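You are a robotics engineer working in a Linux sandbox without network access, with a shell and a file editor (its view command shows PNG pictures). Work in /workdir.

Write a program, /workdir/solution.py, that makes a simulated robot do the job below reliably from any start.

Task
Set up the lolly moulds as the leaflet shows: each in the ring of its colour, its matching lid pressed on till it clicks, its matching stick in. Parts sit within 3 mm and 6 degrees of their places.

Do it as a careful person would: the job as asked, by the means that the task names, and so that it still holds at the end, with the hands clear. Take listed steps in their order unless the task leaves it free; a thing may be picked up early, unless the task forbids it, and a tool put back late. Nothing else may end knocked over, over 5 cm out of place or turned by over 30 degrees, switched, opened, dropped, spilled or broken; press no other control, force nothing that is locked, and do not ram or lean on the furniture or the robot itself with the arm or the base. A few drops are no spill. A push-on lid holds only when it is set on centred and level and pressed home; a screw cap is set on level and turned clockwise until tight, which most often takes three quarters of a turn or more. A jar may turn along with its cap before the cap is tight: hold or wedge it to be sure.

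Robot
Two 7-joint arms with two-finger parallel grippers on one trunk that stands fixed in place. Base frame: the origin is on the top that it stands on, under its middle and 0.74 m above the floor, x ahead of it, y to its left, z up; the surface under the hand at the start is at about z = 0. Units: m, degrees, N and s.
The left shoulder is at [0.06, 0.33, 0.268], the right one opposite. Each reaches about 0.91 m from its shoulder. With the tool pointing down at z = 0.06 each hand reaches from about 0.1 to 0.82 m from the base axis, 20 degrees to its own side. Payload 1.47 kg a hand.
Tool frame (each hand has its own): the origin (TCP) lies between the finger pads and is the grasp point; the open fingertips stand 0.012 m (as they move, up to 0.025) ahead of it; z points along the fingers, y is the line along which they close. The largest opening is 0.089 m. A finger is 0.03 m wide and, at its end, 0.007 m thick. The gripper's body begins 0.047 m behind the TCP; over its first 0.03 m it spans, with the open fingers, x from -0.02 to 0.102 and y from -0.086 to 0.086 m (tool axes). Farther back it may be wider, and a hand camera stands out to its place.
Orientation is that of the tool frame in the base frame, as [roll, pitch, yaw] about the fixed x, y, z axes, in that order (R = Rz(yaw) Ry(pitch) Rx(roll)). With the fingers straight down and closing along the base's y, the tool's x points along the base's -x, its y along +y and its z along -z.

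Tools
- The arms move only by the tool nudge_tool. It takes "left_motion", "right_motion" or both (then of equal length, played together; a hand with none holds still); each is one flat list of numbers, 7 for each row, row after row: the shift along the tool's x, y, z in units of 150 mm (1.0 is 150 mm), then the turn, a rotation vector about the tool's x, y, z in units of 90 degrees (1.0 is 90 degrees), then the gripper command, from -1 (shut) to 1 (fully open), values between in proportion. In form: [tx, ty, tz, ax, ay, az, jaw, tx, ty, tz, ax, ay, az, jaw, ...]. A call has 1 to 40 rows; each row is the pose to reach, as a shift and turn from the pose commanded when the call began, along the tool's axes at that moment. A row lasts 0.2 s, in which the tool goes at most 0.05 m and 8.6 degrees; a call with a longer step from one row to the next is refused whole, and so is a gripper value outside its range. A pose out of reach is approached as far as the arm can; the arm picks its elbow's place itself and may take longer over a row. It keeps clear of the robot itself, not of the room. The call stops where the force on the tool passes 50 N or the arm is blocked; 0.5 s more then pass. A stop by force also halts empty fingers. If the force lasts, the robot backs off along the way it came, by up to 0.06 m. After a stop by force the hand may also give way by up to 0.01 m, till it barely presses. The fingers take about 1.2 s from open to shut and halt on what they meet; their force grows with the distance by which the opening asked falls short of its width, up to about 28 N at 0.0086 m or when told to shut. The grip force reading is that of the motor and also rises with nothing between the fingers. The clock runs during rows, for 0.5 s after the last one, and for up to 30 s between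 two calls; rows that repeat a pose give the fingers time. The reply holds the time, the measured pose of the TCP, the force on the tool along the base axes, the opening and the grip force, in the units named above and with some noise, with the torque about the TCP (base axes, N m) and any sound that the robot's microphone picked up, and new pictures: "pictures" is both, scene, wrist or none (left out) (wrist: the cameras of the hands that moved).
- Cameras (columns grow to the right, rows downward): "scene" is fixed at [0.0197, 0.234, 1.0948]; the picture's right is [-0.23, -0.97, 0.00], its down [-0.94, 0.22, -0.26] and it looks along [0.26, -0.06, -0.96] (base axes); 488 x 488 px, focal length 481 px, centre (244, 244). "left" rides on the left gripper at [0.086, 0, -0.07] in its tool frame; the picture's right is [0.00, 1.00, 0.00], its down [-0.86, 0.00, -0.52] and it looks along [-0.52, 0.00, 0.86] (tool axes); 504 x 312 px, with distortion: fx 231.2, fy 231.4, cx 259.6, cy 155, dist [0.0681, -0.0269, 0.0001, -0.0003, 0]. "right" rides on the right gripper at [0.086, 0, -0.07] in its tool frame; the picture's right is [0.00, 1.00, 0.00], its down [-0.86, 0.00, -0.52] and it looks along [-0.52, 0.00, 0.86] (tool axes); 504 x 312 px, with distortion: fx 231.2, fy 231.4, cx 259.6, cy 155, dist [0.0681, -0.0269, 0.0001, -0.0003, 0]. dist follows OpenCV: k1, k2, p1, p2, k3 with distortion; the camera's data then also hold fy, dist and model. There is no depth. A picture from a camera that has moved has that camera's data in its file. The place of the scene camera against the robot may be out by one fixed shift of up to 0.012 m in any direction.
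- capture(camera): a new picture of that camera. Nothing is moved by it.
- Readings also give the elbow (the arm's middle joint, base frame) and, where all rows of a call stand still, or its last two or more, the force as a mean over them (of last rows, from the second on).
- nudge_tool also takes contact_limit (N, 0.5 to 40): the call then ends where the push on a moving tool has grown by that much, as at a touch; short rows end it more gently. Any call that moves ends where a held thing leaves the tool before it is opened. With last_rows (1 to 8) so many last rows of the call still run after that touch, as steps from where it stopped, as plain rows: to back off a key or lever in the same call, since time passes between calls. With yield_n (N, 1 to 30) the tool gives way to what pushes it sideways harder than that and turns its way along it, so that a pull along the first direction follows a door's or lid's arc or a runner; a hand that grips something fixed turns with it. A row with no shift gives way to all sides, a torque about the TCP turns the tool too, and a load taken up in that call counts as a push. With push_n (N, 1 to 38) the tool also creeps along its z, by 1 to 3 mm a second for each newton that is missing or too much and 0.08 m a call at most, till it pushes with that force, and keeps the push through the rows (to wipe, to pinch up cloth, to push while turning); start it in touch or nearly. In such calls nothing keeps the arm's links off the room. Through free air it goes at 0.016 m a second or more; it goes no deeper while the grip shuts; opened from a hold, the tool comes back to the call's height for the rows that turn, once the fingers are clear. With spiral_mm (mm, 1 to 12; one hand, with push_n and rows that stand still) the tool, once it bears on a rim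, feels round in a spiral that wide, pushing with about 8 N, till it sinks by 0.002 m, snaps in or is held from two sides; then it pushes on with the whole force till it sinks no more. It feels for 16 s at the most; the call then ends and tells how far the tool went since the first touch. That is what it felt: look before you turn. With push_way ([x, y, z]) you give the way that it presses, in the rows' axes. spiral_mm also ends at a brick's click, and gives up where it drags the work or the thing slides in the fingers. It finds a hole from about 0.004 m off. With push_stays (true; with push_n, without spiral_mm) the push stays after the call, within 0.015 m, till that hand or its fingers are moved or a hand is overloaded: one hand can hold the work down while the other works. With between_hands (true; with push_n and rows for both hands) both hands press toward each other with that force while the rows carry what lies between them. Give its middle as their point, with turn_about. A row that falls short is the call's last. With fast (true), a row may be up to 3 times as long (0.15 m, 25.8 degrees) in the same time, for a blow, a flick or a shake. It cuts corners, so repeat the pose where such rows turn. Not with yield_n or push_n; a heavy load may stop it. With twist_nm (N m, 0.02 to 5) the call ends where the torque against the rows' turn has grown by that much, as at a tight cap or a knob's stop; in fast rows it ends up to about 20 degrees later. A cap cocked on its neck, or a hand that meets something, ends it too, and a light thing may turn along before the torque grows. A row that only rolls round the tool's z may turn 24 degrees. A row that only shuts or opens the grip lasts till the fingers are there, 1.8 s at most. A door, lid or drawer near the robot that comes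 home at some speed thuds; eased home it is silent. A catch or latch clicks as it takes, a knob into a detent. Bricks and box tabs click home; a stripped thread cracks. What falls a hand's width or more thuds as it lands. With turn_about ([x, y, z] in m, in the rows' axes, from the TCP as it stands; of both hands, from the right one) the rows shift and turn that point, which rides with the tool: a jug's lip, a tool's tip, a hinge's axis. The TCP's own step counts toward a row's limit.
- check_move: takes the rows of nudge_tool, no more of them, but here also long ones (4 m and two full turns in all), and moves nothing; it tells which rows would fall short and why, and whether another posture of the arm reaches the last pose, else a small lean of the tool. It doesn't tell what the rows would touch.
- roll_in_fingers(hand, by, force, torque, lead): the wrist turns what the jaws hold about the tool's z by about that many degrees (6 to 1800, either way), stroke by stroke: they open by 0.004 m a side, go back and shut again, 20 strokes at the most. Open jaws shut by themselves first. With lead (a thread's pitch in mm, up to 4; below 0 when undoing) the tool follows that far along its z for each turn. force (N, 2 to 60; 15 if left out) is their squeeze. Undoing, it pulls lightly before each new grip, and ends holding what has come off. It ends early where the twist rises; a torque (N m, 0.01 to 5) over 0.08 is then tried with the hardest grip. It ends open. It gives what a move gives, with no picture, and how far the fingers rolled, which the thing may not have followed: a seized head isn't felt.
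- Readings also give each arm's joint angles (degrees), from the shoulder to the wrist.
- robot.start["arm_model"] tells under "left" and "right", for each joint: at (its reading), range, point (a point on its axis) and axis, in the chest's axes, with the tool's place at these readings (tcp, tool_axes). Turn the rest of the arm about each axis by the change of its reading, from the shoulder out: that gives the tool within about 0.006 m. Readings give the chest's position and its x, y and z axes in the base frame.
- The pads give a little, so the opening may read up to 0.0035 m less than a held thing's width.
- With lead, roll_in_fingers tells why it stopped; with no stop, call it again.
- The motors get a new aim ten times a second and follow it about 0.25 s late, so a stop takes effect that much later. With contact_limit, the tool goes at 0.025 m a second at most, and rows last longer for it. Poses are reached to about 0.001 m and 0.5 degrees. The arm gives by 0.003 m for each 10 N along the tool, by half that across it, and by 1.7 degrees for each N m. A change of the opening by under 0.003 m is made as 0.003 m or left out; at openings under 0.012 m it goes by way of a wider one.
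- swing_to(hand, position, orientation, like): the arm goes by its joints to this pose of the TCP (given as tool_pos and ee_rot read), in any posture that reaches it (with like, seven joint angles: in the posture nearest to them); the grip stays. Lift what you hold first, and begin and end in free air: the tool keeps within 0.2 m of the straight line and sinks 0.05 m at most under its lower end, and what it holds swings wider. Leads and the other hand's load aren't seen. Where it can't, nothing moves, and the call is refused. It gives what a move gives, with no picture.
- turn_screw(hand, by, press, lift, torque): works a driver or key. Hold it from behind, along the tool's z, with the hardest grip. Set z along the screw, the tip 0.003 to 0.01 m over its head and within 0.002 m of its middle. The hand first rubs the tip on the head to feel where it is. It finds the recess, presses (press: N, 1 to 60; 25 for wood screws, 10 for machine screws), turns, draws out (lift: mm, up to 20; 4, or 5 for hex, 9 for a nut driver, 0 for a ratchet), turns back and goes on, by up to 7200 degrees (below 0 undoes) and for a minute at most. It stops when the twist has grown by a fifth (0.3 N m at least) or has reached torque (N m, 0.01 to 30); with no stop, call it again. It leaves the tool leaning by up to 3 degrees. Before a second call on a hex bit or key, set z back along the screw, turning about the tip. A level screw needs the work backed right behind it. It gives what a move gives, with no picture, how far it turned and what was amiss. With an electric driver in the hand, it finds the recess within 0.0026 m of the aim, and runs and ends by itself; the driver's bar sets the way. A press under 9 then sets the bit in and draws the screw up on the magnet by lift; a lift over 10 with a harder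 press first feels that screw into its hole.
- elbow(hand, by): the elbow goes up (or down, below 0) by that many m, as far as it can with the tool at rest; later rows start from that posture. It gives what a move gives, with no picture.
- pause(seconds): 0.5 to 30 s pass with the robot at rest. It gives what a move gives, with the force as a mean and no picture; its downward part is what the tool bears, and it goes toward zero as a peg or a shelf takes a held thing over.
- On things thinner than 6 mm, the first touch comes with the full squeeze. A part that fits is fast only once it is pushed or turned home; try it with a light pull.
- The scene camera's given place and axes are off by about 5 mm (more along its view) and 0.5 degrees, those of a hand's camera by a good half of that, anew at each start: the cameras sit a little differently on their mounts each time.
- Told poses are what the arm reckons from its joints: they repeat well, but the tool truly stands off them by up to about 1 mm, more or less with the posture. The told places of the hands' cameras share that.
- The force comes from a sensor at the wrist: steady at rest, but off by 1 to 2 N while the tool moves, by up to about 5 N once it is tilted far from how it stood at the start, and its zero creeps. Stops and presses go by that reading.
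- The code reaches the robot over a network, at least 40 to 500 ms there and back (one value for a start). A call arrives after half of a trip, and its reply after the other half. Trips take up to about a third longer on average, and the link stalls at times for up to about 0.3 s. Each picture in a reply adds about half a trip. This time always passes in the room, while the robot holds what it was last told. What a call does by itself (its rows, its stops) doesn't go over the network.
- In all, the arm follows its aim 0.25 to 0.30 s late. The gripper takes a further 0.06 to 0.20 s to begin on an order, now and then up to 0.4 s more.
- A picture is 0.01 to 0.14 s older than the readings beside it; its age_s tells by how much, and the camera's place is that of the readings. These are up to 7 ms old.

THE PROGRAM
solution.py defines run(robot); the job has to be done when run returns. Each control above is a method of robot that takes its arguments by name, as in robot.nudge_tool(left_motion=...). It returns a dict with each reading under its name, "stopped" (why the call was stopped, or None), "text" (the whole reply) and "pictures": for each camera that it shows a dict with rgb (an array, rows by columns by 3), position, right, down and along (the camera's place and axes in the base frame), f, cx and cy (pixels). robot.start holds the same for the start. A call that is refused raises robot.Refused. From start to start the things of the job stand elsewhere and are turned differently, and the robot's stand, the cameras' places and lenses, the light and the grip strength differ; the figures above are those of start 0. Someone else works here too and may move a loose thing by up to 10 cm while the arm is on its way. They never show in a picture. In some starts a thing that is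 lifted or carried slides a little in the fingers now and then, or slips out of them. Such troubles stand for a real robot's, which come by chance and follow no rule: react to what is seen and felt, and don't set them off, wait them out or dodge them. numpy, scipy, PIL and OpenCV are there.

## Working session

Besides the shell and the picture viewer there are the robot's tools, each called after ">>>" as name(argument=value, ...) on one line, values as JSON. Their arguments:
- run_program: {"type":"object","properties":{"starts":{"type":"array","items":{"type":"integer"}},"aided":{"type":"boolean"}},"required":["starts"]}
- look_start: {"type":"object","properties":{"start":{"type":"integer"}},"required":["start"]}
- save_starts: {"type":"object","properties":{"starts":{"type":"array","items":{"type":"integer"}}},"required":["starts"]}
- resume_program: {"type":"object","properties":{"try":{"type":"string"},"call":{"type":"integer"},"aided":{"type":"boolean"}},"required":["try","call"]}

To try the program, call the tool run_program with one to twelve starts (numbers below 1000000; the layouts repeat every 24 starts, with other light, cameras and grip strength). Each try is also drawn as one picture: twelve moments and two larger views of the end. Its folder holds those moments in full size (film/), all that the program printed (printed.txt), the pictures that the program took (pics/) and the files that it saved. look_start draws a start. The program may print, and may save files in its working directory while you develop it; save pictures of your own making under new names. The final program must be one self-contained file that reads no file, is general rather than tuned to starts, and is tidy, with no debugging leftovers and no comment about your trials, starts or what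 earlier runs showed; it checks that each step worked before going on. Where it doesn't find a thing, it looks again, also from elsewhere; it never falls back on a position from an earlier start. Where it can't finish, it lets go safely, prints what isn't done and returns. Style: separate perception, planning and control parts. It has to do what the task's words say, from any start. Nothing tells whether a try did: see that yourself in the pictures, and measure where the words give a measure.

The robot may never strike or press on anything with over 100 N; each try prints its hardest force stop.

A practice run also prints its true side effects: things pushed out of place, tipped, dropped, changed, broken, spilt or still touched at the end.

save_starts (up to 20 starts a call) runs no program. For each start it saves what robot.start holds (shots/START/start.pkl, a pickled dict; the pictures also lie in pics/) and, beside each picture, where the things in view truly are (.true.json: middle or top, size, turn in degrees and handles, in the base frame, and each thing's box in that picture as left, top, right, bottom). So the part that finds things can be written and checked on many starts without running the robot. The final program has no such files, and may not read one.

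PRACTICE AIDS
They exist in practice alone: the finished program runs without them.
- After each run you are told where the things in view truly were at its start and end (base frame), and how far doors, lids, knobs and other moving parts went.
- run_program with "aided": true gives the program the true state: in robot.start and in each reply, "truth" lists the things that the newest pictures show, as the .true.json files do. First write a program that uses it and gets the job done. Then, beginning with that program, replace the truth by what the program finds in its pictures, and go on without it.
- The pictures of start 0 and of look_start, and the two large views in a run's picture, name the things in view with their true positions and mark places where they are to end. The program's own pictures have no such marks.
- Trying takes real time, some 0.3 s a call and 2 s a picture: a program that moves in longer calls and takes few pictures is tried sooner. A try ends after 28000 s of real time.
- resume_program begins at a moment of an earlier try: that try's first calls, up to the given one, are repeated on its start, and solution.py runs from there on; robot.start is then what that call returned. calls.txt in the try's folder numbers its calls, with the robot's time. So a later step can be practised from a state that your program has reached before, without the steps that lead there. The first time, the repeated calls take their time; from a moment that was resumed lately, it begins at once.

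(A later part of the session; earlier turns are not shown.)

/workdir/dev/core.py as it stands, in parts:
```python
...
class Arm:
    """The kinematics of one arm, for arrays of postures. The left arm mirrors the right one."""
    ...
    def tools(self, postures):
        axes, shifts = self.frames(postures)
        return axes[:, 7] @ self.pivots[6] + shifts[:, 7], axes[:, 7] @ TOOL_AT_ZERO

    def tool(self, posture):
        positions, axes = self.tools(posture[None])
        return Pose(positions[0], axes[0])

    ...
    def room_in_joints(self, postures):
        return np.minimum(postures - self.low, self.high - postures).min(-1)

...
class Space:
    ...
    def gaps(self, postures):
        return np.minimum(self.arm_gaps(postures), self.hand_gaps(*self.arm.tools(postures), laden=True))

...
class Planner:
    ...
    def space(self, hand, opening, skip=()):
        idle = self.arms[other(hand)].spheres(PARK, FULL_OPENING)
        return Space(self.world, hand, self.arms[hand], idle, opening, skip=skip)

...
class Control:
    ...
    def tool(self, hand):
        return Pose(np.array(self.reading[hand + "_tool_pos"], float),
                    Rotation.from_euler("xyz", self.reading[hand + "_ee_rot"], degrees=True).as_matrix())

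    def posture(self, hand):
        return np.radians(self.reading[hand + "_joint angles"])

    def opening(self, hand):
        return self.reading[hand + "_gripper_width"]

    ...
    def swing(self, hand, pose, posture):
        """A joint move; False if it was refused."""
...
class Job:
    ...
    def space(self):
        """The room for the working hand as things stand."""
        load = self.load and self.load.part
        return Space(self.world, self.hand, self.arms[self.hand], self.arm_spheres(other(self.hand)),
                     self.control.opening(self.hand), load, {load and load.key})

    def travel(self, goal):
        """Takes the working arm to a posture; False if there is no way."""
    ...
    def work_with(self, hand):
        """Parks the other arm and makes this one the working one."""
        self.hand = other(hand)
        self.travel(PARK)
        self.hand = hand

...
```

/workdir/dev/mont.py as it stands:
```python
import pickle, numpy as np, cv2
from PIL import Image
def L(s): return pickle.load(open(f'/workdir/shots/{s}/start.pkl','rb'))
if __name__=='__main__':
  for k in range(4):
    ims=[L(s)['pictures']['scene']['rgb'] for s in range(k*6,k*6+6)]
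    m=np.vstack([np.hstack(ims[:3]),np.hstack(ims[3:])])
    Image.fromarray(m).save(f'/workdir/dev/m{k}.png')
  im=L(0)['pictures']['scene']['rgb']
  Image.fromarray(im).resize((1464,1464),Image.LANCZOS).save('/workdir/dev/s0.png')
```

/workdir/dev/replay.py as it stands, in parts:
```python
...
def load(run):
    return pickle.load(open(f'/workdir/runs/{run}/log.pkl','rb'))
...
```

```bash
cd /workdir; wc -l src/*; grep -c . runs/006_start0/printed.txt; grep -n "^def \|^class " src/20_perception.py | head -50; sed -e 's/np.float64//g' runs/006_start0/calls.log | grep -v "^ *found" | cut -c1-190 | head -90
```

```text
  356 src/10_model.py
  457 src/20_perception.py
  295 src/30_planning.py
  101 src/40_control.py
  286 src/50_job.py
 1495 total
79
23:class Camera:
37:class View:
152:def colour_strengths(rgb):
163:def outline(view, body):
187:def trace(view, body, reach, hidden):
219:def robust_step(design, misses, so_far, scale):
228:def twist_rows(edges, pivot):
232:def twisted(bodies, twist, pivot):
237:def sight_lines(views, bodies, world):
243:def trace_all(lines, bodies, reach):
248:def refine(views, bodies, freedoms, world, reaches=(14, 7, 3, 2), pivot=None):
273:def calibrate(camera, views, world):
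304:def blobs(view, colour, hidden):
315:def match_blob(view, blob, middle, body, hidden):
336:def resting(name, colour):
341:def colour_share(view, body, world):
352:def on_table(view, body, world):
358:def find(views, models, world):
384:def stand_rings(sighted):
398:def take_stock(views, world):
410:def review(view, world, held):
419:def table_map(views):
436:def measure_room(views, world):
1 3.5 cpu0.0 swing left {} [0.4405, 0.2627, 0.5532] 0.0888 [0.2, 0.1, 0.0]    LIKE-OFF [ 70.   0. -60.  60.   0. 120.   0.] [59.8, 0.2, -50.0, 59.7, 0.2, 120.1, -0.2]
2 5.1 cpu0.1 swing right {} [0.405, -0.0469, 0.388] 0.0888 [0.1, 0.2, 0.0]   
3 6.8 cpu0.0 swing right {} [0.34, -0.2003, 0.3] 0.0888 [0.2, 0.2, 0.1]   
4 7.7 cpu0.0 swing right {} [0.3401, -0.2003, 0.2999] 0.0888 [0.0, 0.4, 0.1]   
5 None cpu0.0 captu right {'camera': 'right'} None None None   
6 11.1 cpu0.0 swing right {} [0.34, -0.2001, 0.2996] 0.0888 [0.1, -0.1, 0.2]   
7 None cpu0.0 captu right {'camera': 'right'} None None None   
8 14.4 cpu0.0 swing right {} [0.3402, -0.2001, 0.2996] 0.0888 [0.0, 0.0, 0.3]   
9 None cpu0.0 captu right {'camera': 'right'} None None None   
10 16.3 cpu0.1 swing right {} [0.3902, -0.0799, 0.3793] 0.0888 [-0.1, 0.2, 0.1]   
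11 18.5 cpu0.0 swing right {} [0.4562, -0.1083, 0.5367] 0.0888 [0.0, 0.2, 0.4]   
12 20.7 cpu0.0 swing right {} [0.4404, -0.2633, 0.5517] 0.0888 [0.2, 0.1, 0.1]    LIKE-OFF [ 70.   0. -60.  60.   0. 120.   0.] [55.2, -0.3, -45.0, 60.5, -0.1, 119.7, 0.1]
13 23.9 cpu0.1 swing left {} [0.3401, 0.2203, 0.2999] 0.0888 [0.2, -0.1, -0.2]   
14 None cpu0.0 captu left {'camera': 'left'} None None None   
15 27.3 cpu0.0 swing left {} [0.3402, 0.2205, 0.2994] 0.0888 [-0.1, 0.2, -0.2]   
16 None cpu0.0 captu left {'camera': 'left'} None None None   
17 30.6 cpu0.0 swing left {} [0.3399, 0.2199, 0.2995] 0.0888 [-0.2, 0.1, 0.1]    LIKE-OFF [ 23. -35.  -1. 136.  -1.  79. 120.] [19.0, -35.3, 1.9, 136.6, 1.1, 78.7, 118.3]
18 None cpu0.0 captu left {'camera': 'left'} None None None   
      room -0.465 [0.55  0.395 0.   ] 2 0.78
19 33.7 cpu1.5 swing right {} [0.4399, -0.2637, 0.5878] 0.0888 [0.1, 0.1, -0.3]    LIKE-OFF [ 34.  17. -46.  30.  17. 136.  -9.] [35.8, 17.2, -49.3, 31.1, 18.0, 136.2, -9.4]
20 35.4 cpu0.0 swing right {} [0.4399, -0.2625, 0.5524] 0.0888 [-0.3, 0.1, -0.1]    LIKE-OFF [ 70.   0. -60.  60.   0. 120.   0.] [57.6, 0.0, -47.5, 59.9, -0.2, 120.1, 0.3]
21 36.7 cpu0.1 swing left {} [0.2602, 0.1889, 0.2205] 0.0888 [0.0, 0.1, 0.1]   
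22 37.6 cpu0.0 swing left {} [0.2607, 0.189, 0.2208] 0.0888 [0.0, 0.1, 0.1]   
23 None cpu0.0 captu left {'camera': 'left'} None None None   
24 40.9 cpu0.0 swing left {} [0.2606, 0.1889, 0.221] 0.0888 [0.2, 0.2, -0.1]   
25 None cpu0.0 captu left {'camera': 'left'} None None None   
26 44.3 cpu0.0 swing left {} [0.2604, 0.1889, 0.2207] 0.0888 [0.1, 0.1, 0.2]   
27 None cpu0.0 captu left {'camera': 'left'} None None None   
      calib True 5162 0.96 [ 0.8 -0.5 -2.1] [-0.05 -0.16  0.18] swell -0.18
28 48.1 cpu0.5 swing left {} [0.4405, 0.263, 0.5526] 0.0888 [-0.2, 0.5, 0.3]    LIKE-OFF [ 70.   0. -60.  60.   0. 120.   0.] [63.4, 0.3, -53.9, 59.7, 0.4, 120.2, -0.3]
29 50.4 cpu0.1 swing right {} [0.4447, -0.0002, 0.4057] 0.0888 [-0.2, 0.4, 0.0]   
30 52.4 cpu0.0 swing right {} [0.2608, 0.1893, 0.2204] 0.0888 [0.1, -0.2, 0.6]   
31 53.3 cpu0.0 swing right {} [0.261, 0.189, 0.2205] 0.0888 [0.1, 0.1, 0.2]   
32 None cpu0.0 captu right {'camera': 'right'} None None None   
33 56.7 cpu0.0 swing right {} [0.261, 0.1888, 0.2209] 0.0888 [-0.3, 0.0, -0.2]    LIKE-OFF [68. 17.  1. 96. -0. 67. -0.] [63.5, 17.0, 6.1, 96.5, -2.0, 66.5, 0.9]
34 None cpu0.0 captu right {'camera': 'right'} None None None   
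35 60.0 cpu0.0 swing right {} [0.2606, 0.189, 0.2206] 0.0888 [0.1, 0.2, 0.1]    LIKE-OFF [  68.   17.    1.   96.   -0.   67. -120.] [65.4, 17.1, 4.1, 96.4, -1.5, 66.7, -119.1]
36 None cpu0.0 captu right {'camera': 'right'} None None None   
      calib True 4026 0.91 [-1.2  2.9  3. ] [-0.18 -0.06  0.43] swell -0.05
      == ('mould', 'green') [470. 147.   0.] Plan(cost=(0.36105768963319557), hand='right', grasp=Grasp(tip=0.056, width=0.042, tilt=0.0, seats=True))
37 61.8 cpu0.7 swing left {} [0.4404, 0.2629, 0.5523] 0.0888 [-0.1, 0.0, 0.1]    LIKE-OFF [ 70.   0. -60.  60.   0. 120.   0.] [63.4, 0.3, -53.9, 59.8, 0.4, 120.2, -0.4]
38 63.2 cpu0.1 swing right {} [0.4711, 0.1469, 0.19] 0.0888 [-0.1, 0.1, -0.2]   
      stroke right 0.19 [  50.   33.   -1.   77.    0.   70. -116.]
39 64.7 cpu0.0 nudge right {'right_motion': 1} [0.4702, 0.1471, 0.1899] 0.0599 [0.0, 0.3, 0.0]   
40 None cpu0.0 captu right {'camera': 'right'} None None None   
      sight ('mould', 'green') [-1.7  0.3  0. ] 1.0 87 [468.4 147.4   0. ]
41 66.3 cpu0.0 nudge right {'right_motion': 4, 'pictures': 'wrist'} [0.4681, 0.1473, 0.1091] 0.0599 [-0.2, 0.3, 0.1]   
      glide err [-0.3 -0.1  0.1] [0.1 0.1 0.1]
      sight ('mould', 'green') [-0.2  0.4  0. ] 0.98 136 [468.2 147.9   0. ]
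42 68.7 cpu0.0 nudge right {'right_motion': 8, 'contact_limit': 4.0} [0.4689, 0.1477, 0.0799] 0.0599 [0.0, 0.2, -0.1]   
      feel err [ 0.7 -0.2 -0.1] [-0.4  0.1 -0.4]
43 70.7 cpu0.0 nudge right {'right_motion': 1} [0.4688, 0.1477, 0.0799] 0.0409 [0.0, 0.1, 0.3]   
      held 0.0409 [ 0.6  0.6 79.9] [ 0.  -0.4]
44 72.3 cpu0.0 nudge right {'right_motion': 5, 'pictures': 'wrist'} [0.4676, 0.1474, 0.1902] 0.0409 [0.2, 0.0, -0.2]   
      glide err [-0.6 -0.5  0.2] [ 0.1 -0.   0.1]
      load ('mould', 'green') [ 0.2  0.6 -1.4] [ 1.5 -0.2  0. ] 1.0 107 abs [ 0.8  0.6 78.5] [ 1.5 -0.2]
45 73.8 cpu0.1 swing right {} [0.2263, 0.2585, 0.1857] 0.0409 [0.2, 0.5, -0.4]   
      stroke right 0.21 [  73.   30.    2.   84.   -1.   67. -120.]
46 None cpu0.0 captu right {'camera': 'right'} None None None   
      load ('mould', 'green') [ 3.1  1.1 -1.8] [ 0.3 -0.3  0. ] 0.99 85 abs [ 3.7  1.1 78.1] [ 0.3 -0.3]
      stand [-0.3 -0.4  0. ] 1.0 462
47 75.5 cpu0.0 nudge right {'right_motion': 4, 'pictures': 'wrist'} [0.2264, 0.2588, 0.1291] 0.0409 [0.1, 0.3, -0.1]   
      glide err [0.4 0.4 0.2] [ 0.   0.3 -0.1]
      load ('mould', 'green') [ 1.   0.5 -1.5] [ 1.1 -0.1  0. ] 1.0 52 abs [ 1.6  0.5 78.4] [ 1.1 -0.1]
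48 78.9 cpu0.0 nudge right {'right_motion': 12, 'contact_limit': 4.0} [0.2259, 0.2591, 0.0859] 0.0409 [-0.4, 0.2, 0.8] stopped in row 12 (right hand): TOUCH  
      feel err [-0.1  0.7  3. ] [-0.2 -0.1 -0.1]
      high 0.0
49 80.2 cpu0.0 nudge right {'right_motion': 1} [0.2257, 0.2579, 0.0859] 0.0568 [-0.2, 0.1, 0.3]   
50 81.8 cpu0.0 nudge right {'right_motion': 5, 'pictures': 'wrist'} [0.2261, 0.2586, 0.1859] 0.0568 [0.0, -0.3, 0.1]   
      glide err [0.1 0.2 0. ] [0.3 0.2 0.4]
      placed ('mould', 'green') [ 0.5 -0.1  0. ] 0.97 36
      == ('mould', 'red') [416. 271.  -0.] Plan(cost=(3.236030216230378), hand='left', grasp=Grasp(tip=0.056, width=0.042, tilt=0.0, seats=True))
51 84.1 cpu0.4 swing right {} [0.2605, 0.1739, 0.3717] 0.0568 [0.0, 0.4, -0.3]    LIKE-OFF [ 77.  15.  -7.  74.  -4.  91. -80.] [73.0, 15.3, -2.3, 74.0, -5.5, 91.5, -79.3]
52 86.5 cpu0.0 swing right {} [0.4399, -0.2631, 0.5526] 0.0568 [0.2, 0.4, 0.1]    LIKE-OFF [ 70.   0. -60.  60.   0. 120.   0.] [56.5, -0.5, -46.1, 60.5, -0.1, 119.7, 0.6]
53 89.0 cpu0.1 swing left {} [0.4162, 0.2714, 0.1903] 0.0888 [0.0, 0.1, 0.4]   
      stroke left 0.72 [ 47. -23. -36. 142. -15.  58.   7.]
54 90.5 cpu0.0 nudge left {'left_motion': 1} [0.4162, 0.2712, 0.19] 0.0599 [0.0, -0.1, 0.1]   
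55 None cpu0.0 captu left {'camera': 'left'} None None None   
      sight ('mould', 'red') [ 0.1 -1.2  0. ] 1.0 85 [416.3 270.   -0. ]
56 92.1 cpu0.0 nudge left {'left_motion': 4, 'pictures': 'wrist'} [0.4154, 0.2705, 0.1088] 0.0599 [-0.1, -0.3, 0.3]   
      glide err [-0.9  0.5 -0.2] [ 0.1 -0.   0. ]
      sight ('mould', 'red') [ 0.3 -0.3  0. ] 1.0 135 [416.5 269.7   0. ]
57 94.5 cpu0.0 nudge left {'left_motion': 8, 'contact_limit': 4.0} [0.4171, 0.2691, 0.0799] 0.0599 [0.0, 0.0, 0.4]   
      feel err [ 0.6 -0.6 -0.1] [-0.4  0.1  0. ]
58 95.9 cpu0.0 nudge left {'left_motion': 1} [0.417, 0.2691, 0.0798] 0.0417 [-0.3, -0.1, 0.8]   
      held 0.0417 [-0.6 -1.1 79.8] [-0.   0.4]
59 97.6 cpu0.0 nudge left {'left_motion': 5, 'pictures': 'wrist'} [0.4161, 0.2695, 0.1907] 0.0417 [0.1, -0.2, -0.2]   
      glide err [-0.4 -0.2  0.7] [ 0.1  0.1 -0. ]
      load ('mould', 'red') [ 0.1 -0.3 -0.6] [1.6 0.3 0. ] 0.99 107 abs [-0.5 -0.3 79.1] [1.6 0.3]
60 99.3 cpu0.1 swing left {} [0.2941, 0.2584, 0.1854] 0.0417 [0.5, -0.6, -0.1]   
```

```bash
cd /workdir; sed -e 's/np.float64//g' runs/006_start0/calls.log | grep -E "^ +(load|sight|stand|placed|high|held|no route|SETBACK|gone|found)" | tail -n +31| cut -c1-170 | head -50; grep -n "REFUSED" runs/006_start0/printed.txt | sed -E 's/([0-9]\.[0-9]{2})[0-9]+/\1/g' | head -4; sed -e 's/np.float64//g' runs/006_start0/calls.log | grep -A22 "== ('mould', 'yellow" | cut -c1-200
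```

```text
      load ('mould', 'red') [ 0.1 -0.3 -0.6] [1.6 0.3 0. ] 0.99 107 abs [-0.5 -0.3 79.1] [1.6 0.3]
      load ('mould', 'red') [ 1.3 -0.4 -0.8] [0.6 0.3 0. ] 0.99 90 abs [ 0.6 -0.4 79. ] [0.6 0.3]
      stand [ 0.4 -0.5  0. ] 1.0 335
      load ('mould', 'red') [ 0.9 -0.4 -0.7] [0.4 0.1 0. ] 1.0 56 abs [ 0.2 -0.4 79.1] [0.4 0.1]
      high 0.0
      placed ('mould', 'red') [0.2 0.4 0. ] 1.0 35
      sight ('mould', 'purple') [ 0.6 -1.   0. ] 1.0 85 [474.2 350.7  -0. ]
      sight ('mould', 'purple') [ 0.4 -0.2  0. ] 0.97 131 [474.6 350.5  -0. ]
      held 0.0403 [ 0.3 -0.2 80.1] [0.1 0.1]
      load ('mould', 'purple') [-0.5 -0.2 -0.2] [0.9 0.2 0. ] 0.98 106 abs [-0.2 -0.2 79.9] [1.  0.2]
      load ('mould', 'purple') [ 0.  -0.1  2.3] [ 0.4 -0.3  0. ] 0.66 57 abs [ 0.3 -0.1 82.4] [ 0.5 -0.3]
      stand [0.2 0.2 0. ] 0.99 591
      load ('mould', 'purple') [ 0.4 -0.   3.1] [-1.6  0.   0. ] 0.47 25 abs [ 0.7 -0.  83.2] [-1.5  0. ]
      high 0.2
      placed ('mould', 'purple') [0.8 0.7 0. ] 0.94 34
      sight ('mould', 'blue') [-0.1 -0.7  0. ] 1.0 85 [263.3 354.4  -0. ]
      sight ('mould', 'blue') [ 0. -0.  0.] 0.99 133 [263.3 354.4   0. ]
      held 0.0417 [ 0.3  0.1 80.2] [-0.2  0. ]
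      load ('mould', 'blue') [-0.4  0.5 -0.5] [1.4 0.1 0. ] 1.0 111 abs [-0.1  0.5 79.7] [1.2 0.1]
      load ('mould', 'blue') [ 0.9 -0.2 -0.2] [-0.   0.2  0. ] 0.98 89 abs [ 1.2 -0.2 80. ] [-0.2  0.2]
      stand [-0.  0. -0.] 0.99 373
      load ('mould', 'blue') [-2.5 -0.5  0.5] [2.  0.1 0. ] 0.98 57 abs [-2.2 -0.5 80.7] [1.8 0.1]
      high 0.0
      placed ('mould', 'blue') [ 0.4 -0.7  0. ] 1.0 36
      sight ('mould', 'yellow') [ 0.  -0.5  0. ] 1.0 85 [181.5 420.5   0. ]
      sight ('mould', 'yellow') [-0.4  0.1  0. ] 0.99 132 [181.1 420.6   0. ]
      held 0.0417 [-0.1 -0.4 80.2] [0.1 0. ]
      load ('mould', 'yellow') [-0.5  0.4 -0.3] [ 1.7 -0.1  0. ] 0.96 108 abs [-0.6  0.4 79.9] [ 1.8 -0.1]
      SETBACK ('mould', 'yellow') no clear way for the arm
      load ('mould', 'yellow') [-0.3  0.1 -0.5] [1.1 0.3 0. ] 0.96 109 abs [-0.4  0.1 79.7] [1.2 0.3]
      SETBACK ('mould', 'yellow') no clear way for the arm
      load ('mould', 'yellow') [-0.3  0.2 -0.5] [1.  0.3 0. ] 0.97 109 abs [-0.4  0.2 79.7] [1.1 0.3]
      SETBACK ('mould', 'yellow') no clear way for the arm
      load ('mould', 'yellow') [-0.3  0.1 -0.5] [1.1 0.3 0. ] 0.96 109 abs [-0.4  0.1 79.7] [1.2 0.3]
      SETBACK ('mould', 'yellow') no clear way for the arm
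      load ('mould', 'yellow') [-0.3  0.2 -0.5] [1.1 0.3 0. ] 0.97 109 abs [-0.4  0.2 79.7] [1.2 0.3]
      SETBACK ('mould', 'yellow') no clear way for the arm
      load ('mould', 'yellow') [-0.2  0.2 -0.5] [1.  0.3 0. ] 0.98 110 abs [-0.4  0.2 79.7] [1.1 0.3]
17:REFUSED swing_to [0.51, 0.30, 0.32] [27.35, -34.25, -14.41, 152.14, 79.97, -3.21, -69.58] it found no way there; nothing moved
18:REFUSED swing_to [0.49, 0.18, 0.32] [29.66, -32.92, -9.54, 151.73, 60.81, 11.71, -91.25] it found no way there; nothing moved
19:REFUSED swing_to [0.48, 0.17, 0.32] [36.44, -33.07, -15.95, 151.72, 57.19, 11.78, -80.67] it found no way there; nothing moved
20:REFUSED swing_to [0.49, 0.19, 0.33] [23.01, -33.56, -3.23, 151.72, 64.43, 11.95, -11.81] it found no way there; nothing moved
      == ('mould', 'yellow') [182. 421.   0.] Plan(cost=(3.388231329275354), hand='left', grasp=Grasp(tip=0.056, width=0.042, tilt=0.0, seats=True))
99 161.7 cpu0.2 swing right {} [0.4401, -0.2634, 0.5875] 0.0568 [0.0, 0.2, -0.2]    LIKE-OFF [ 34.  17. -46.  30.  17. 136.  -9.] [35.0, 17.9, -49.7, 30.0, 19.1, 136.9, -9.9]
100 163.1 cpu0.0 swing right {} [0.4401, -0.2631, 0.5518] 0.0568 [-0.1, 0.3, 0.4]    LIKE-OFF [ 70.   0. -60.  60.   0. 120.   0.] [57.8, -0.6, -47.4, 60.7, -0.3, 119.6, 0.5]
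101 165.8 cpu0.1 swing left {} [0.1816, 0.4214, 0.1897] 0.0563 [0.1, 0.1, 0.3]   
      stroke left 2.2 [ 14. -40. -30. 153. 159. -64. -16.]
102 167.3 cpu0.0 nudge left {'left_motion': 1} [0.1817, 0.4213, 0.1897] 0.0596 [0.2, 0.1, 0.2]   
103 None cpu0.0 captu left {'camera': 'left'} None None None   
      sight ('mould', 'yellow') [ 0.  -0.5  0. ] 1.0 85 [181.5 420.5   0. ]
104 168.9 cpu0.0 nudge left {'left_motion': 4, 'pictures': 'wrist'} [0.1807, 0.4197, 0.1091] 0.0596 [0.0, 0.2, 0.3]   
      glide err [-0.8 -0.8  0.1] [ 0.  -0.  -0.1]
      sight ('mould', 'yellow') [-0.4  0.1  0. ] 0.99 132 [181.1 420.6   0. ]
105 171.2 cpu0.0 nudge left {'left_motion': 8, 'contact_limit': 4.0} [0.1813, 0.421, 0.0802] 0.0596 [0.4, -0.2, 0.3]   
      feel err [0.2 0.4 0.2] [0.  0.1 0.4]
106 173.3 cpu0.0 nudge left {'left_motion': 1} [0.1812, 0.421, 0.0802] 0.0417 [0.3, -0.2, 0.5]   
      held 0.0417 [-0.1 -0.4 80.2] [0.1 0. ]
107 174.9 cpu0.0 nudge left {'left_motion': 5, 'pictures': 'wrist'} [0.1812, 0.4205, 0.1907] 0.0417 [0.3, -0.1, -0.5]   
      glide err [ 0.1 -0.1  0.7] [-0.2  0.1 -0. ]
      load ('mould', 'yellow') [-0.5  0.4 -0.3] [ 1.7 -0.1  0. ] 0.96 108 abs [-0.6  0.4 79.9] [ 1.8 -0.1]
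108 176.8 cpu0.1 swing left {} [0.38, 0.4873, 0.2434] 0.0417 [0.3, 0.3, 0.0]   
      SETBACK ('mould', 'yellow') no clear way for the arm
115 178.6 cpu0.0 nudge left {'left_motion': 2, 'pictures': 'wrist'} [0.3804, 0.4873, 0.243] 0.0417 [0.4, 0.4, -0.2]   
      glide err [ 0.4  0.  -0.4] [ 0.  -0.   0.1]
      load ('mould', 'yellow') [-0.3  0.1 -0.5] [1.1 0.3 0. ] 0.96 109 abs [-0.4  0.1 79.7] [1.2 0.3]
```

```bash
cd /workdir; grep -n "^10[5-9]\|^11[0-2]" runs/006_start0/calls.txt | cut -c1-160; cat dev/core.py > solution.py; cat >> solution.py <<'EOF'

def run(robot):
    st=robot.start
    import pickle
    s0=pickle.load(open('/workdir/shots/0/start.pkl','rb')) if 'arm_model' not in st else st
    arm=Arm('left',s0['arm_model']['left'],s0['chest position'])
    print(np.degrees(arm.low),np.degrees(arm.high))
    q0=np.array(st['left_joint angles']); print('at',q0)
    def sw(q):
        p=arm.tool(np.radians(q))
        try:
            r=robot.swing_to(hand='left',position=p.position.tolist(),orientation=Rotation.from_matrix(p.axes).as_euler('xyz',degrees=True).tolist(),like=[float(x) for x in q])
            return r['left_joint angles']
        except robot.Refused as e: return None
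    for q in ([27,-34,-14,152,80,-3,-70],[27,-34,-14,145,80,-3,-70],[27,-34,-14,135,80,-3,-70],[27,-34,-14,120,80,-3,-70],[27,-34,-14,152,80,-30,-70],[27,-34,-14,152,80,30,-70],[27,-34,-14,152,130,-3,-70],[27,-34,-14,152,30,-3,-70],[27,-34,-14,152,80,-3,-16],[27,-34,-14,140,0,60,-16],[27,-34,-14,100,0,60,-16]):
        r=sw(q); print(q,'->',r, 'back',r and sw(q0))
EOF
```

```text
105:105 171.2 s nudge_tool
106:106 173.3 s nudge_tool
107:107 174.9 s nudge_tool
108:108 176.8 s swing_to
109:109 178.6 s nudge_tool
110:110 180.5 s nudge_tool
111:111 182.4 s nudge_tool
112:112 184.4 s nudge_tool
```

>>> resume_program(try="006_start0", call=108)

```text
start 0: the program ran to its end; ended at 185 s after 13 calls; force stops 0; side effects: ly mould yellow is still touched; picture: runs/007_start0/film.png
truly, at the start (base frame, m): lolly stand middle [0.26, 0.19, 0.021], turned -90.0 degrees; red lolly mould middle [0.416, 0.27, 0.038], turned 172.0 degrees; red lolly stick middle [0.395, -0.019, 0.064], turned -90.0 degrees; orange lolly mould middle [0.458, 0.464, 0.038], turned 90.0 degrees; orange lolly stick middle [0.395, 0.095, 0.064], turned -90.0 degrees; yellow lolly mould middle [0.182, 0.42, 0.038], turned 169.0 degrees; yellow lolly stick middle [0.395, -0.057, 0.064], turned -90.0 degrees; green lolly mould middle [0.469, 0.146, 0.038], turned 57.0 degrees; green lolly stick middle [0.395, -0.095, 0.064], turned -90.0 degrees; blue lolly mould middle [0.264, 0.354, 0.038], turned 23.0 degrees; blue lolly stick middle [0.395, 0.057, 0.064], turned -90.0 degrees; purple lolly mould middle [0.474, 0.35, 0.038], turned 179.0 degrees; purple lolly stick middle [0.395, 0.019, 0.064], turned -90.0 degrees; red mould lid middle [0.263, -0.275, 0.012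], turned 49.0 degrees; orange mould lid middle [0.486, 0.018, 0.012], turned 37.0 degrees; yellow mould lid middle [0.151, -0.001, 0.012], turned 118.0 degrees
truly, at the end (base frame, m): lolly stand middle [0.26, 0.19, 0.021], turned -90.0 degrees; red lolly mould middle [0.294, 0.258, 0.044], turned -158.0 degrees; red lolly stick middle [0.395, -0.019, 0.064], turned -90.0 degrees; orange lolly mould middle [0.458, 0.464, 0.038], turned 90.0 degrees; orange lolly stick middle [0.395, 0.095, 0.064], turned -90.0 degrees; yellow lolly mould middle [0.406, 0.499, 0.212], turned 104.0 degrees; yellow lolly stick middle [0.395, -0.057, 0.064], turned -90.0 degrees; green lolly mould middle [0.227, 0.257, 0.044], turned 88.0 degrees; green lolly stick middle [0.395, -0.095, 0.064], turned -90.0 degrees; blue lolly mould middle [0.226, 0.189, 0.044], turned -52.0 degrees; blue lolly stick middle [0.395, 0.057, 0.064], turned -90.0 degrees; purple lolly mould middle [0.226, 0.123, 0.044], turned 150.0 degrees; purple lolly stick middle [0.395, 0.019, 0.064], turned -90.0 degrees; red mould lid middle [0.263, -0.275, 0.012], turned 49.0 degrees; orange mould lid middle [0.486, 0.018, 0.012], turned 37.0 degrees; yellow mould lid middle [0.151, -0.001, 0.012], turned 118.0 degrees
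[-175. -116. -175.   -3. -175.  -95. -175.] [175. 118. 175. 181. 175. 178. 175.]
at [ 21.8 -37.3 -22.9 152.7 119.4 -34.4 -42.2]
[27, -34, -14, 152, 80, -3, -70] -> None back None
[27, -34, -14, 145, 80, -3, -70] -> None back None
[27, -34, -14, 135, 80, -3, -70] -> None back None
[27, -34, -14, 120, 80, -3, -70] -> None back None
[27, -34, -14, 152, 80, -30, -70] -> [25.6, -33.8, -12.8, 152.1, 80.0, -29.3, -69.8] back [21.8, -37.1, -22.7, 152.9, 119.0, -34.5, -41.7]
[27, -34, -14, 152, 80, 30, -70] -> None back None
[27, -34, -14, 152, 130, -3, -70] -> [24.9, -34.0, -11.4, 152.9, 126.9, -2.3, -65.5] back [22.2, -37.5, -23.2, 152.8, 119.2, -34.7, -42.0]
[27, -34, -14, 152, 30, -3, -70] -> None back None
[27, -34, -14, 152, 80, -3, -16] -> None back None
[27, -34, -14, 140, 0, 60, -16] -> None back None
[27, -34, -14, 100, 0, 60, -16] -> None back None
```

```bash
cd /workdir/dev; python3 -c "
from replay import *
from mont import L
s=L(0); arm=Arm('left',s['arm_model']['left'],s['chest position'])
q0=np.radians([21.8,-37.3,-22.9,152.7,119.4,-34.4,-42.2])
def show(q0,q,ok):
    sh=np.linspace(0,1,21)[:,None]; P,A=arm.tools(q0+sh*(q-q0))
    dev=np.linalg.norm(P-P[0]-sh*(P[-1]-P[0]),axis=1).max()
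    tilt=np.degrees(np.arccos(-A[:,2,2]))
    print(ok,np.degrees(q).round(),P[0].round(2),P[-1].round(2),'dev %.2f'%dev,'zmin %.2f zmax %.2f'%(P[:,2].min(),P[:,2].max()),'tilt',tilt[[0,10,20]].round(),'x',A[-1][:,0].round(1),'z',A[-1][:,2].round(1))
for q,ok in zip(([27,-34,-14,152,80,-3,-70],[27,-34,-14,145,80,-3,-70],[27,-34,-14,135,80,-3,-70],[27,-34,-14,120,80,-3,-70],[27,-34,-14,152,80,-30,-70],[27,-34,-14,152,80,30,-70],[27,-34,-14,152,130,-3,-70],[27,-34,-14,152,30,-3,-70],[27,-34,-14,152,80,-3,-16],[27,-34,-14,140,0,60,-16],[27,-34,-14,100,0,60,-16]),'nnnnynynnnn'): show(q0,np.radians(q),ok)
lg=load('006_start0')
prev=None
for n,(name,k,r) in enumerate(lg):
    if isinstance(r,str): continue
    if name=='swing_to' and k['hand']=='left' and n>95: show(prev,np.radians(r['left_joint angles']),n)
    if 'left_joint angles' in r: prev=np.radians(r['left_joint angles'])
"
```

```text
n [ 27. -34. -14. 152.  80.  -3. -70.] [0.38 0.49 0.24] [0.51 0.31 0.33] dev 0.04 zmin 0.24 zmax 0.33 tilt [43. 57. 62.] x [0.5 0.2 0.8] z [ 0.8 -0.2 -0.5]
n [ 27. -34. -14. 145.  80.  -3. -70.] [0.38 0.49 0.24] [0.53 0.31 0.4 ] dev 0.04 zmin 0.24 zmax 0.40 tilt [43. 60. 69.] x [0.4 0.2 0.9] z [ 0.9 -0.2 -0.4]
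n [ 27. -34. -14. 135.  80.  -3. -70.] [0.38 0.49 0.24] [0.55 0.32 0.5 ] dev 0.04 zmin 0.24 zmax 0.50 tilt [43. 65. 78.] x [0.3 0.2 0.9] z [ 1.  -0.2 -0.2]
n [ 27. -34. -14. 120.  80.  -3. -70.] [0.38 0.49 0.24] [0.54 0.34 0.65] dev 0.06 zmin 0.24 zmax 0.65 tilt [43. 72. 93.] x [0.  0.3 0.9] z [ 1.  -0.2  0.1]
y [ 27. -34. -14. 152.  80. -30. -70.] [0.38 0.49 0.24] [0.49 0.42 0.36] dev 0.02 zmin 0.24 zmax 0.36 tilt [43. 55. 66.] x [0.4 0.2 0.9] z [ 0.9  0.2 -0.4]
n [ 27. -34. -14. 152.  80.  30. -70.] [0.38 0.49 0.24] [0.47 0.17 0.32] dev 0.08 zmin 0.24 zmax 0.32 tilt [43. 62. 65.] x [0.7 0.1 0.7] z [ 0.5 -0.7 -0.4]
y [ 27. -34. -14. 152. 130.  -3. -70.] [0.38 0.49 0.24] [0.47 0.29 0.27] dev 0.01 zmin 0.24 zmax 0.27 tilt [43. 50. 59.] x [0.5 0.8 0.3] z [ 0.8 -0.3 -0.5]
n [ 27. -34. -14. 152.  30.  -3. -70.] [0.38 0.49 0.24] [0.53 0.26 0.39] dev 0.08 zmin 0.24 zmax 0.39 tilt [43. 65. 64.] x [ 0.2 -0.6  0.8] z [ 0.9 -0.3 -0.4]
n [ 27. -34. -14. 152.  80.  -3. -16.] [0.38 0.49 0.24] [0.51 0.31 0.33] dev 0.04 zmin 0.24 zmax 0.33 tilt [43. 57. 62.] x [0.4 0.9 0.3] z [ 0.8 -0.2 -0.5]
n [ 27. -34. -14. 140.   0.  60. -16.] [0.38 0.49 0.24] [0.41 0.24 0.29] dev 0.19 zmin 0.24 zmax 0.39 tilt [43. 65. 15.] x [ 0.8 -0.5  0.3] z [ 0.2 -0.2 -1. ]
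n [ 27. -34. -14. 100.   0.  60. -16.] [0.38 0.49 0.24] [0.47 0.27 0.66] dev 0.20 zmin 0.24 zmax 0.66 tilt [43. 84. 54.] x [ 0.5 -0.3  0.8] z [ 0.8 -0.3 -0.6]
101 [ 14. -40. -30. 154. 159. -64. -16.] [0.23 0.19 0.19] [0.18 0.42 0.19] dev 0.04 zmin 0.19 zmax 0.19 tilt [0. 1. 0.] x [-1.   0.3 -0. ] z [ 0.  0. -1.]
108 [ 22. -37. -23. 153. 119. -34. -42.] [0.18 0.42 0.19] [0.38 0.49 0.24] dev 0.03 zmin 0.19 zmax 0.24 tilt [ 0. 24. 43.] x [-0.2  1.   0.2] z [ 0.6  0.3 -0.7]
```

```bash
cd /workdir; cat dev/core.py > solution.py; cat >> solution.py <<'EOF'

def run(robot):
    st=robot.start
    import pickle
    s0=pickle.load(open('/workdir/shots/0/start.pkl','rb')) if 'arm_model' not in st else st
    arm=Arm('left',s0['arm_model']['left'],s0['chest position'])
    def sw(q):
        p=arm.tool(np.radians(q))
        try:
            r=robot.swing_to(hand='left',position=p.position.tolist(),orientation=Rotation.from_matrix(p.axes).as_euler('xyz',degrees=True).tolist(),like=[float(x) for x in q])
            return np.round(r['left_joint angles']).astype(int).tolist()
        except robot.Refused as e: return None
    Q=([27,-34,-14,152,80,-3,-70],[27,-34,-14,120,80,-3,-70],[27,-34,-14,152,80,30,-70],[27,-34,-14,152,30,-3,-70],[27,-34,-14,140,0,60,-16])
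    for d in (35,-35):
        dq=np.array([d,0,0,0,0,0,0]); q0=np.array([21.8,-37.3,-22.9,152.7,119.4,-34.4,-42.2])+dq
        print('base',d,sw(q0))
        for q in Q:
            r=sw(q+dq); print(q,'->',r, 'back',r and sw(q0) is not None)
EOF
```

```text
(no output)
```

>>> resume_program(try="006_start0", call=108)

```text
start 0: the program ran to its end; ended at 182 s after 12 calls; force stops 0; side effects: ly mould yellow is still touched; picture: runs/008_start0/film.png
truly, at the start (base frame, m): lolly stand middle [0.26, 0.19, 0.021], turned -90.0 degrees; red lolly mould middle [0.416, 0.27, 0.038], turned 172.0 degrees; red lolly stick middle [0.395, -0.019, 0.064], turned -90.0 degrees; orange lolly mould middle [0.458, 0.464, 0.038], turned 90.0 degrees; orange lolly stick middle [0.395, 0.095, 0.064], turned -90.0 degrees; yellow lolly mould middle [0.182, 0.42, 0.038], turned 169.0 degrees; yellow lolly stick middle [0.395, -0.057, 0.064], turned -90.0 degrees; green lolly mould middle [0.469, 0.146, 0.038], turned 57.0 degrees; green lolly stick middle [0.395, -0.095, 0.064], turned -90.0 degrees; blue lolly mould middle [0.264, 0.354, 0.038], turned 23.0 degrees; blue lolly stick middle [0.395, 0.057, 0.064], turned -90.0 degrees; purple lolly mould middle [0.474, 0.35, 0.038], turned 179.0 degrees; purple lolly stick middle [0.395, 0.019, 0.064], turned -90.0 degrees; red mould lid middle [0.263, -0.275, 0.012], turned 49.0 degrees; orange mould lid middle [0.486, 0.018, 0.012], turned 37.0 degrees; yellow mould lid middle [0.151, -0.001, 0.012], turned 118.0 degrees
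truly, at the end (base frame, m): lolly stand middle [0.26, 0.19, 0.021], turned -90.0 degrees; red lolly mould middle [0.294, 0.258, 0.044], turned -158.0 degrees; red lolly stick middle [0.395, -0.019, 0.064], turned -90.0 degrees; orange lolly mould middle [0.458, 0.464, 0.038], turned 90.0 degrees; orange lolly stick middle [0.395, 0.095, 0.064], turned -90.0 degrees; yellow lolly mould middle [0.246, 0.668, 0.212], turned 139.0 degrees; yellow lolly stick middle [0.395, -0.057, 0.064], turned -90.0 degrees; green lolly mould middle [0.227, 0.257, 0.044], turned 88.0 degrees; green lolly stick middle [0.395, -0.095, 0.064], turned -90.0 degrees; blue lolly mould middle [0.226, 0.189, 0.044], turned -52.0 degrees; blue lolly stick middle [0.395, 0.057, 0.064], turned -90.0 degrees; purple lolly mould middle [0.226, 0.123, 0.044], turned 150.0 degrees; purple lolly stick middle [0.395, 0.019, 0.064], turned -90.0 degrees; red mould lid middle [0.263, -0.275, 0.012], turned 49.0 degrees; orange mould lid middle [0.486, 0.018, 0.012], turned 37.0 degrees; yellow mould lid middle [0.151, -0.001, 0.012], turned 118.0 degrees
base 35 [56, -37, -23, 153, 120, -34, -42]
[27, -34, -14, 152, 80, -3, -70] -> None back None
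[27, -34, -14, 120, 80, -3, -70] -> None back None
[27, -34, -14, 152, 80, 30, -70] -> None back None
[27, -34, -14, 152, 30, -3, -70] -> None back None
[27, -34, -14, 140, 0, 60, -16] -> None back None
base -35 [-12, -37, -23, 153, 118, -35, -41]
[27, -34, -14, 152, 80, -3, -70] -> None back None
[27, -34, -14, 120, 80, -3, -70] -> None back None
[27, -34, -14, 152, 80, 30, -70] -> None back None
[27, -34, -14, 152, 30, -3, -70] -> None back None
[27, -34, -14, 140, 0, 60, -16] -> None back None
```

```bash
cd /workdir; cat dev/core.py > solution.py; cat >> solution.py <<'EOF'

def run(robot):
    import pickle
    job=Job(robot); job.work_with('left'); job.hand='left'; job.travel(np.radians([10,-15,0,100,0,90,0]))
    c=job.control; arm=job.arms['left']; sp=job.space(); rng=np.random.default_rng(1); out=[]
    aim=None
    while len(out)<420:
        q0=c.posture('left')
        if len(out)%8==0: aim=np.radians([rng.uniform(-20,40),rng.uniform(-40,10),rng.uniform(-40,40),rng.uniform(80,150),rng.uniform(-165,165),rng.uniform(-80,100),rng.uniform(-150,150)])
        q=q0+np.clip(aim-q0,-0.35,0.35)+np.radians(rng.uniform(-1,1,7)*[10,10,10,15,35,30,35])
        P=q0+np.linspace(0,1,8)[:,None]*(q-q0)
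        if arm.room_in_joints(q)<0.1 or sp.gaps(P)[1:].min()<0.015 or arm.tools(P)[0][:,2].min()<0.25:
            if rng.random()<0.05: aim=np.radians([10,-15,0,100,rng.uniform(-165,165),rng.uniform(-80,100),0])
            continue
        ok=c.swing('left',arm.tool(q),q); out.append((q0,q,ok,c.posture('left')))
    pickle.dump(out,open('walk.pkl','wb')); print(sum(o[2] for o in out),len(out))
EOF
```

```text
(no output)
```

>>> run_program(starts=[0])

```text
start 0: the simulator could not run this start; take another
```

```bash
cd /workdir; ls runs; ls runs/009* 2>/dev/null; cat dev/core.py > solution.py; cat >> solution.py <<'EOF'

def run(robot):
    import pickle
    job=Job(robot); job.work_with('left'); job.hand='left'; job.travel(np.radians([10,-15,0,100,0,90,0]))
    c=job.control; arm=job.arms['left']; sp=job.space(); rng=np.random.default_rng(1); out=[]
    aim=None
    for it in range(2500):
        if len(out)>=240: break
        q0=c.posture('left')
        if aim is None or rng.random()<0.1: aim=np.radians([rng.uniform(-20,40),rng.uniform(-40,10),rng.uniform(-40,40),rng.uniform(80,150),rng.uniform(-165,165),rng.uniform(-80,100),rng.uniform(-150,150)])
        q=q0+np.clip(aim-q0,-0.4,0.4)+np.radians(rng.uniform(-1,1,7)*[10,10,10,15,35,30,35])
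        P=q0+np.linspace(0,1,8)[:,None]*(q-q0)
        if arm.room_in_joints(q)<0.1 or sp.gaps(P)[1:].min()<0.015 or arm.tools(P)[0][:,2].min()<0.25: continue
        try: ok=c.swing('left',arm.tool(q),q)
        except Setback as e: print(e); break
        out.append((q0,q,ok,c.posture('left')))
    pickle.dump(out,open('walk.pkl','wb')); print(it,sum(o[2] for o in out),len(out))
EOF
cd /tmp && time python3 - <<'EOF'
import sys; sys.path[:0]=['/workdir','/workdir/dev']
import solution, numpy as np
from mont import L
class R:
    Refused=KeyError
    def __init__(s): s.start=L(0); s.r=dict(s.start)
    def swing_to(s,hand,position,orientation,like):
        s.r={**s.r,hand+'_joint angles':like,hand+'_tool_pos':position,hand+'_ee_rot':orientation}; return s.r
solution.run(R())
EOF
```

```text
003_start0
004_start0
005_start0
005_start1
005_start23
006_start0
007_start0
008_start0
009_start0
pics
printed.txt
solution.py
307 240 240
real	0m1.206s
user	0m0.882s
sys	0m0.077s
```

>>> run_program(starts=[24], aided=true)

```text
start 24: the program ran to its end; ended at 387 s after 210 calls; force stops 0; side effects: none; picture: runs/010_start24/film.png
truly, at the start (base frame, m): lolly stand middle [0.26, 0.19, 0.021], turned -90.0 degrees; red lolly mould middle [0.416, 0.27, 0.038], turned 172.0 degrees; red lolly stick middle [0.395, -0.019, 0.064], turned -90.0 degrees; orange lolly mould middle [0.458, 0.464, 0.038], turned 90.0 degrees; orange lolly stick middle [0.395, 0.095, 0.064], turned -90.0 degrees; yellow lolly mould middle [0.182, 0.42, 0.038], turned 169.0 degrees; yellow lolly stick middle [0.395, -0.057, 0.064], turned -90.0 degrees; green lolly mould middle [0.469, 0.146, 0.038], turned 57.0 degrees; green lolly stick middle [0.395,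 -0.095, 0.064], turned -90.0 degrees; blue lolly mould middle [0.264, 0.354, 0.038], turned 23.0 degrees; blue lolly stick middle [0.395, 0.057, 0.064], turned -90.0 degrees; purple lolly mould middle [0.474, 0.351, 0.038], turned 179.0 degrees; purple lolly stick middle [0.395, 0.019, 0.064], turned -90.0 degrees; red mould lid middle [0.263, -0.275, 0.012], turned 49.0 degrees; orange mould lid middle [0.486, 0.018, 0.012], turned 37.0 degrees; yellow mould lid middle [0.151, -0.001, 0.012], turned 118.0 degrees
truly, at the end (base frame, m): lolly stand middle [0.26, 0.19, 0.021], turned -90.0 degrees; red lolly mould middle [0.416, 0.27, 0.038], turned 172.0 degrees; red lolly stick middle [0.395, -0.019, 0.064], turned -90.0 degrees; orange lolly mould middle [0.458, 0.464, 0.038], turned 90.0 degrees; orange lolly stick middle [0.395, 0.095, 0.064], turned -90.0 degrees; yellow lolly mould middle [0.182, 0.42, 0.038], turned 169.0 degrees; yellow lolly stick middle [0.395, -0.057, 0.064], turned -90.0 degrees; green lolly mould middle [0.469, 0.146, 0.038], turned 57.0 degrees; green lolly stick middle [0.395, -0.095, 0.064], turned -90.0 degrees; blue lolly mould middle [0.264, 0.354, 0.038], turned 23.0 degrees; blue lolly stick middle [0.395, 0.057, 0.064], turned -90.0 degrees; purple lolly mould middle [0.474, 0.351, 0.038], turned 179.0 degrees; purple lolly stick middle [0.395, 0.019, 0.064], turned -90.0 degrees; red mould lid middle [0.263, -0.275, 0.012], turned 49.0 degrees; orange mould lid middle [0.486, 0.018, 0.012], turned 37.0 degrees; yellow mould lid middle [0.151, -0.001, 0.012], turned 118.0 degrees
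stopped (left hand): the arm was blocked (arm near the robot's body); the commanded pose is now the measured one
271 206 206
```

```bash
cd /workdir; cat > /tmp/tail.py <<'EOF'

def run(robot):
    import pickle
    s0=pickle.load(open('/workdir/shots/0/start.pkl','rb'))
    robot.start={**s0,**robot.start,'pictures':s0['pictures']}
    job=Job(robot); job.hand='left'
    c=job.control; arm=job.arms['left']; sp=job.space(); rng=np.random.default_rng(1); out=[]
    aim=None
    for it in range(4000):
        if len(out)>=200: break
        q0=c.posture('left')
        if aim is None or rng.random()<0.1: aim=np.radians([rng.uniform(-20,40),rng.uniform(-40,10),rng.uniform(-40,40),rng.uniform(80,150),rng.uniform(-165,165),rng.uniform(-80,100),rng.uniform(-150,150)])
        q=q0+np.clip(aim-q0,-0.4,0.4)+np.radians(rng.uniform(-1,1,7)*[10,10,10,15,35,30,35])
        P=q0+np.linspace(0,1,8)[:,None]*(q-q0)
        if arm.room_in_joints(q)<0.1 or sp.gaps(P)[2:].min()<0.03 or arm.tools(P)[0][2:,2].min()<0.27: continue
        try: ok=c.swing('left',arm.tool(q),q)
        except Setback as e: print(e); break
        out.append((q0,q,ok,c.posture('left')))
    pickle.dump(out,open('walk.pkl','wb')); print(it,sum(o[2] for o in out),len(out),c.opening('left'))
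EOF
cat dev/core.py /tmp/tail.py > solution.py; tail -3 runs/010_start24/calls.txt; cd dev; python3 -c "
from replay import *
W=pickle.load(open('/workdir/runs/010_start24/walk.pkl','rb'))
print([np.degrees(x).round() for x in W[-1][:2]], np.degrees(W[-1][3]))
d=np.array([np.degrees(np.abs(w[1]-w[3]).max()) for w in W]); print(np.percentile(d,[50,90,99,100]).round(1))
for w in W:
    if np.degrees(np.abs(w[1]-w[3]).max())>12: print(np.degrees(w[1]).round(),np.degrees(w[3]).round())
"
```

```text
208 384.9 s swing_to
209 386.3 s swing_to
210 387.3 s swing_to
[array([ 16., -44.,  31.,  97.,  18., -58., 125.]), array([  3., -41.,  32.,  89., -14., -42., 117.])] [  6.5 -40.   33.   89.5 -12.6 -42.1 111.3]
[  1.6   5.6  52.8 174.3]
[-12.   9.  14.  84.  54. -63.  79.] [ -51.  -18.   31.  100. -121.   40.  -91.]
[-12.  -2.   1.  94. -74. -16. -15.] [-25.  -2.  14.  94. -74. -16. -15.]
[-14. -25. -17. 101. -62. -13.  -5.] [-14. -26. -16. 104. -49. -12. -19.]
[  8. -25.  -4. 100.  35. -82.  28.] [ 63. -32. -27.  97.  14. -92.   0.]
[ 12. -24.  12. 109.  37. -69.  -3.] [117. -39. -37. 103.   9. -88. -57.]
```

>>> resume_program(try="006_start0", call=108)

```text
start 0: the program ran to its end; ended at 536 s after 200 calls; force stops 0; side effects: ly mould yellow is still touched; picture: runs/011_start0/film.png
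truly, at the start (base frame, m): lolly stand middle [0.26, 0.19, 0.021], turned -90.0 degrees; red lolly mould middle [0.416, 0.27, 0.038], turned 172.0 degrees; red lolly stick middle [0.395, -0.019, 0.064], turned -90.0 degrees; orange lolly mould middle [0.458, 0.464, 0.038], turned 90.0 degrees; orange lolly stick middle [0.395, 0.095, 0.064], turned -90.0 degrees; yellow lolly mould middle [0.182, 0.42, 0.038], turned 169.0 degrees; yellow lolly stick middle [0.395, -0.057, 0.064], turned -90.0 degrees; green lolly mould middle [0.469, 0.146, 0.038], turned 57.0 degrees; green lolly stick middle [0.395, -0.095, 0.064], turned -90.0 degrees; blue lolly mould middle [0.264, 0.354, 0.038], turned 23.0 degrees; blue lolly stick middle [0.395, 0.057, 0.064], turned -90.0 degrees; purple lolly mould middle [0.474, 0.35, 0.038], turned 179.0 degrees; purple lolly stick middle [0.395, 0.019, 0.064], turned -90.0 degrees; red mould lid middle [0.263, -0.275, 0.012], turned 49.0 degrees; orange mould lid middle [0.486, 0.018, 0.012], turned 37.0 degrees; yellow mould lid middle [0.151, -0.001, 0.012], turned 118.0 degrees
truly, at the end (base frame, m): lolly stand middle [0.26, 0.19, 0.021], turned -90.0 degrees; red lolly mould middle [0.294, 0.258, 0.044], turned -158.0 degrees; red lolly stick middle [0.395, -0.019, 0.064], turned -90.0 degrees; orange lolly mould middle [0.458, 0.464, 0.038], turned 90.0 degrees; orange lolly stick middle [0.395, 0.095, 0.064], turned -90.0 degrees; yellow lolly mould middle [0.262, 0.01, 1.014], turned 18.0 degrees; yellow lolly stick middle [0.395, -0.057, 0.064], turned -90.0 degrees; green lolly mould middle [0.227, 0.257, 0.044], turned 88.0 degrees; green lolly stick middle [0.395, -0.095, 0.064], turned -90.0 degrees; blue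 lolly mould middle [0.226, 0.189, 0.044], turned -52.0 degrees; blue lolly stick middle [0.395, 0.057, 0.064], turned -90.0 degrees; purple lolly mould middle [0.226, 0.123, 0.044], turned 150.0 degrees; purple lolly stick middle [0.395, 0.019, 0.064], turned -90.0 degrees; red mould lid middle [0.263, -0.275, 0.012], turned 49.0 degrees; orange mould lid middle [0.486, 0.018, 0.012], turned 37.0 degrees; yellow mould lid middle [0.151, -0.001, 0.012], turned 118.0 degrees
267 190 200 0.0417
```

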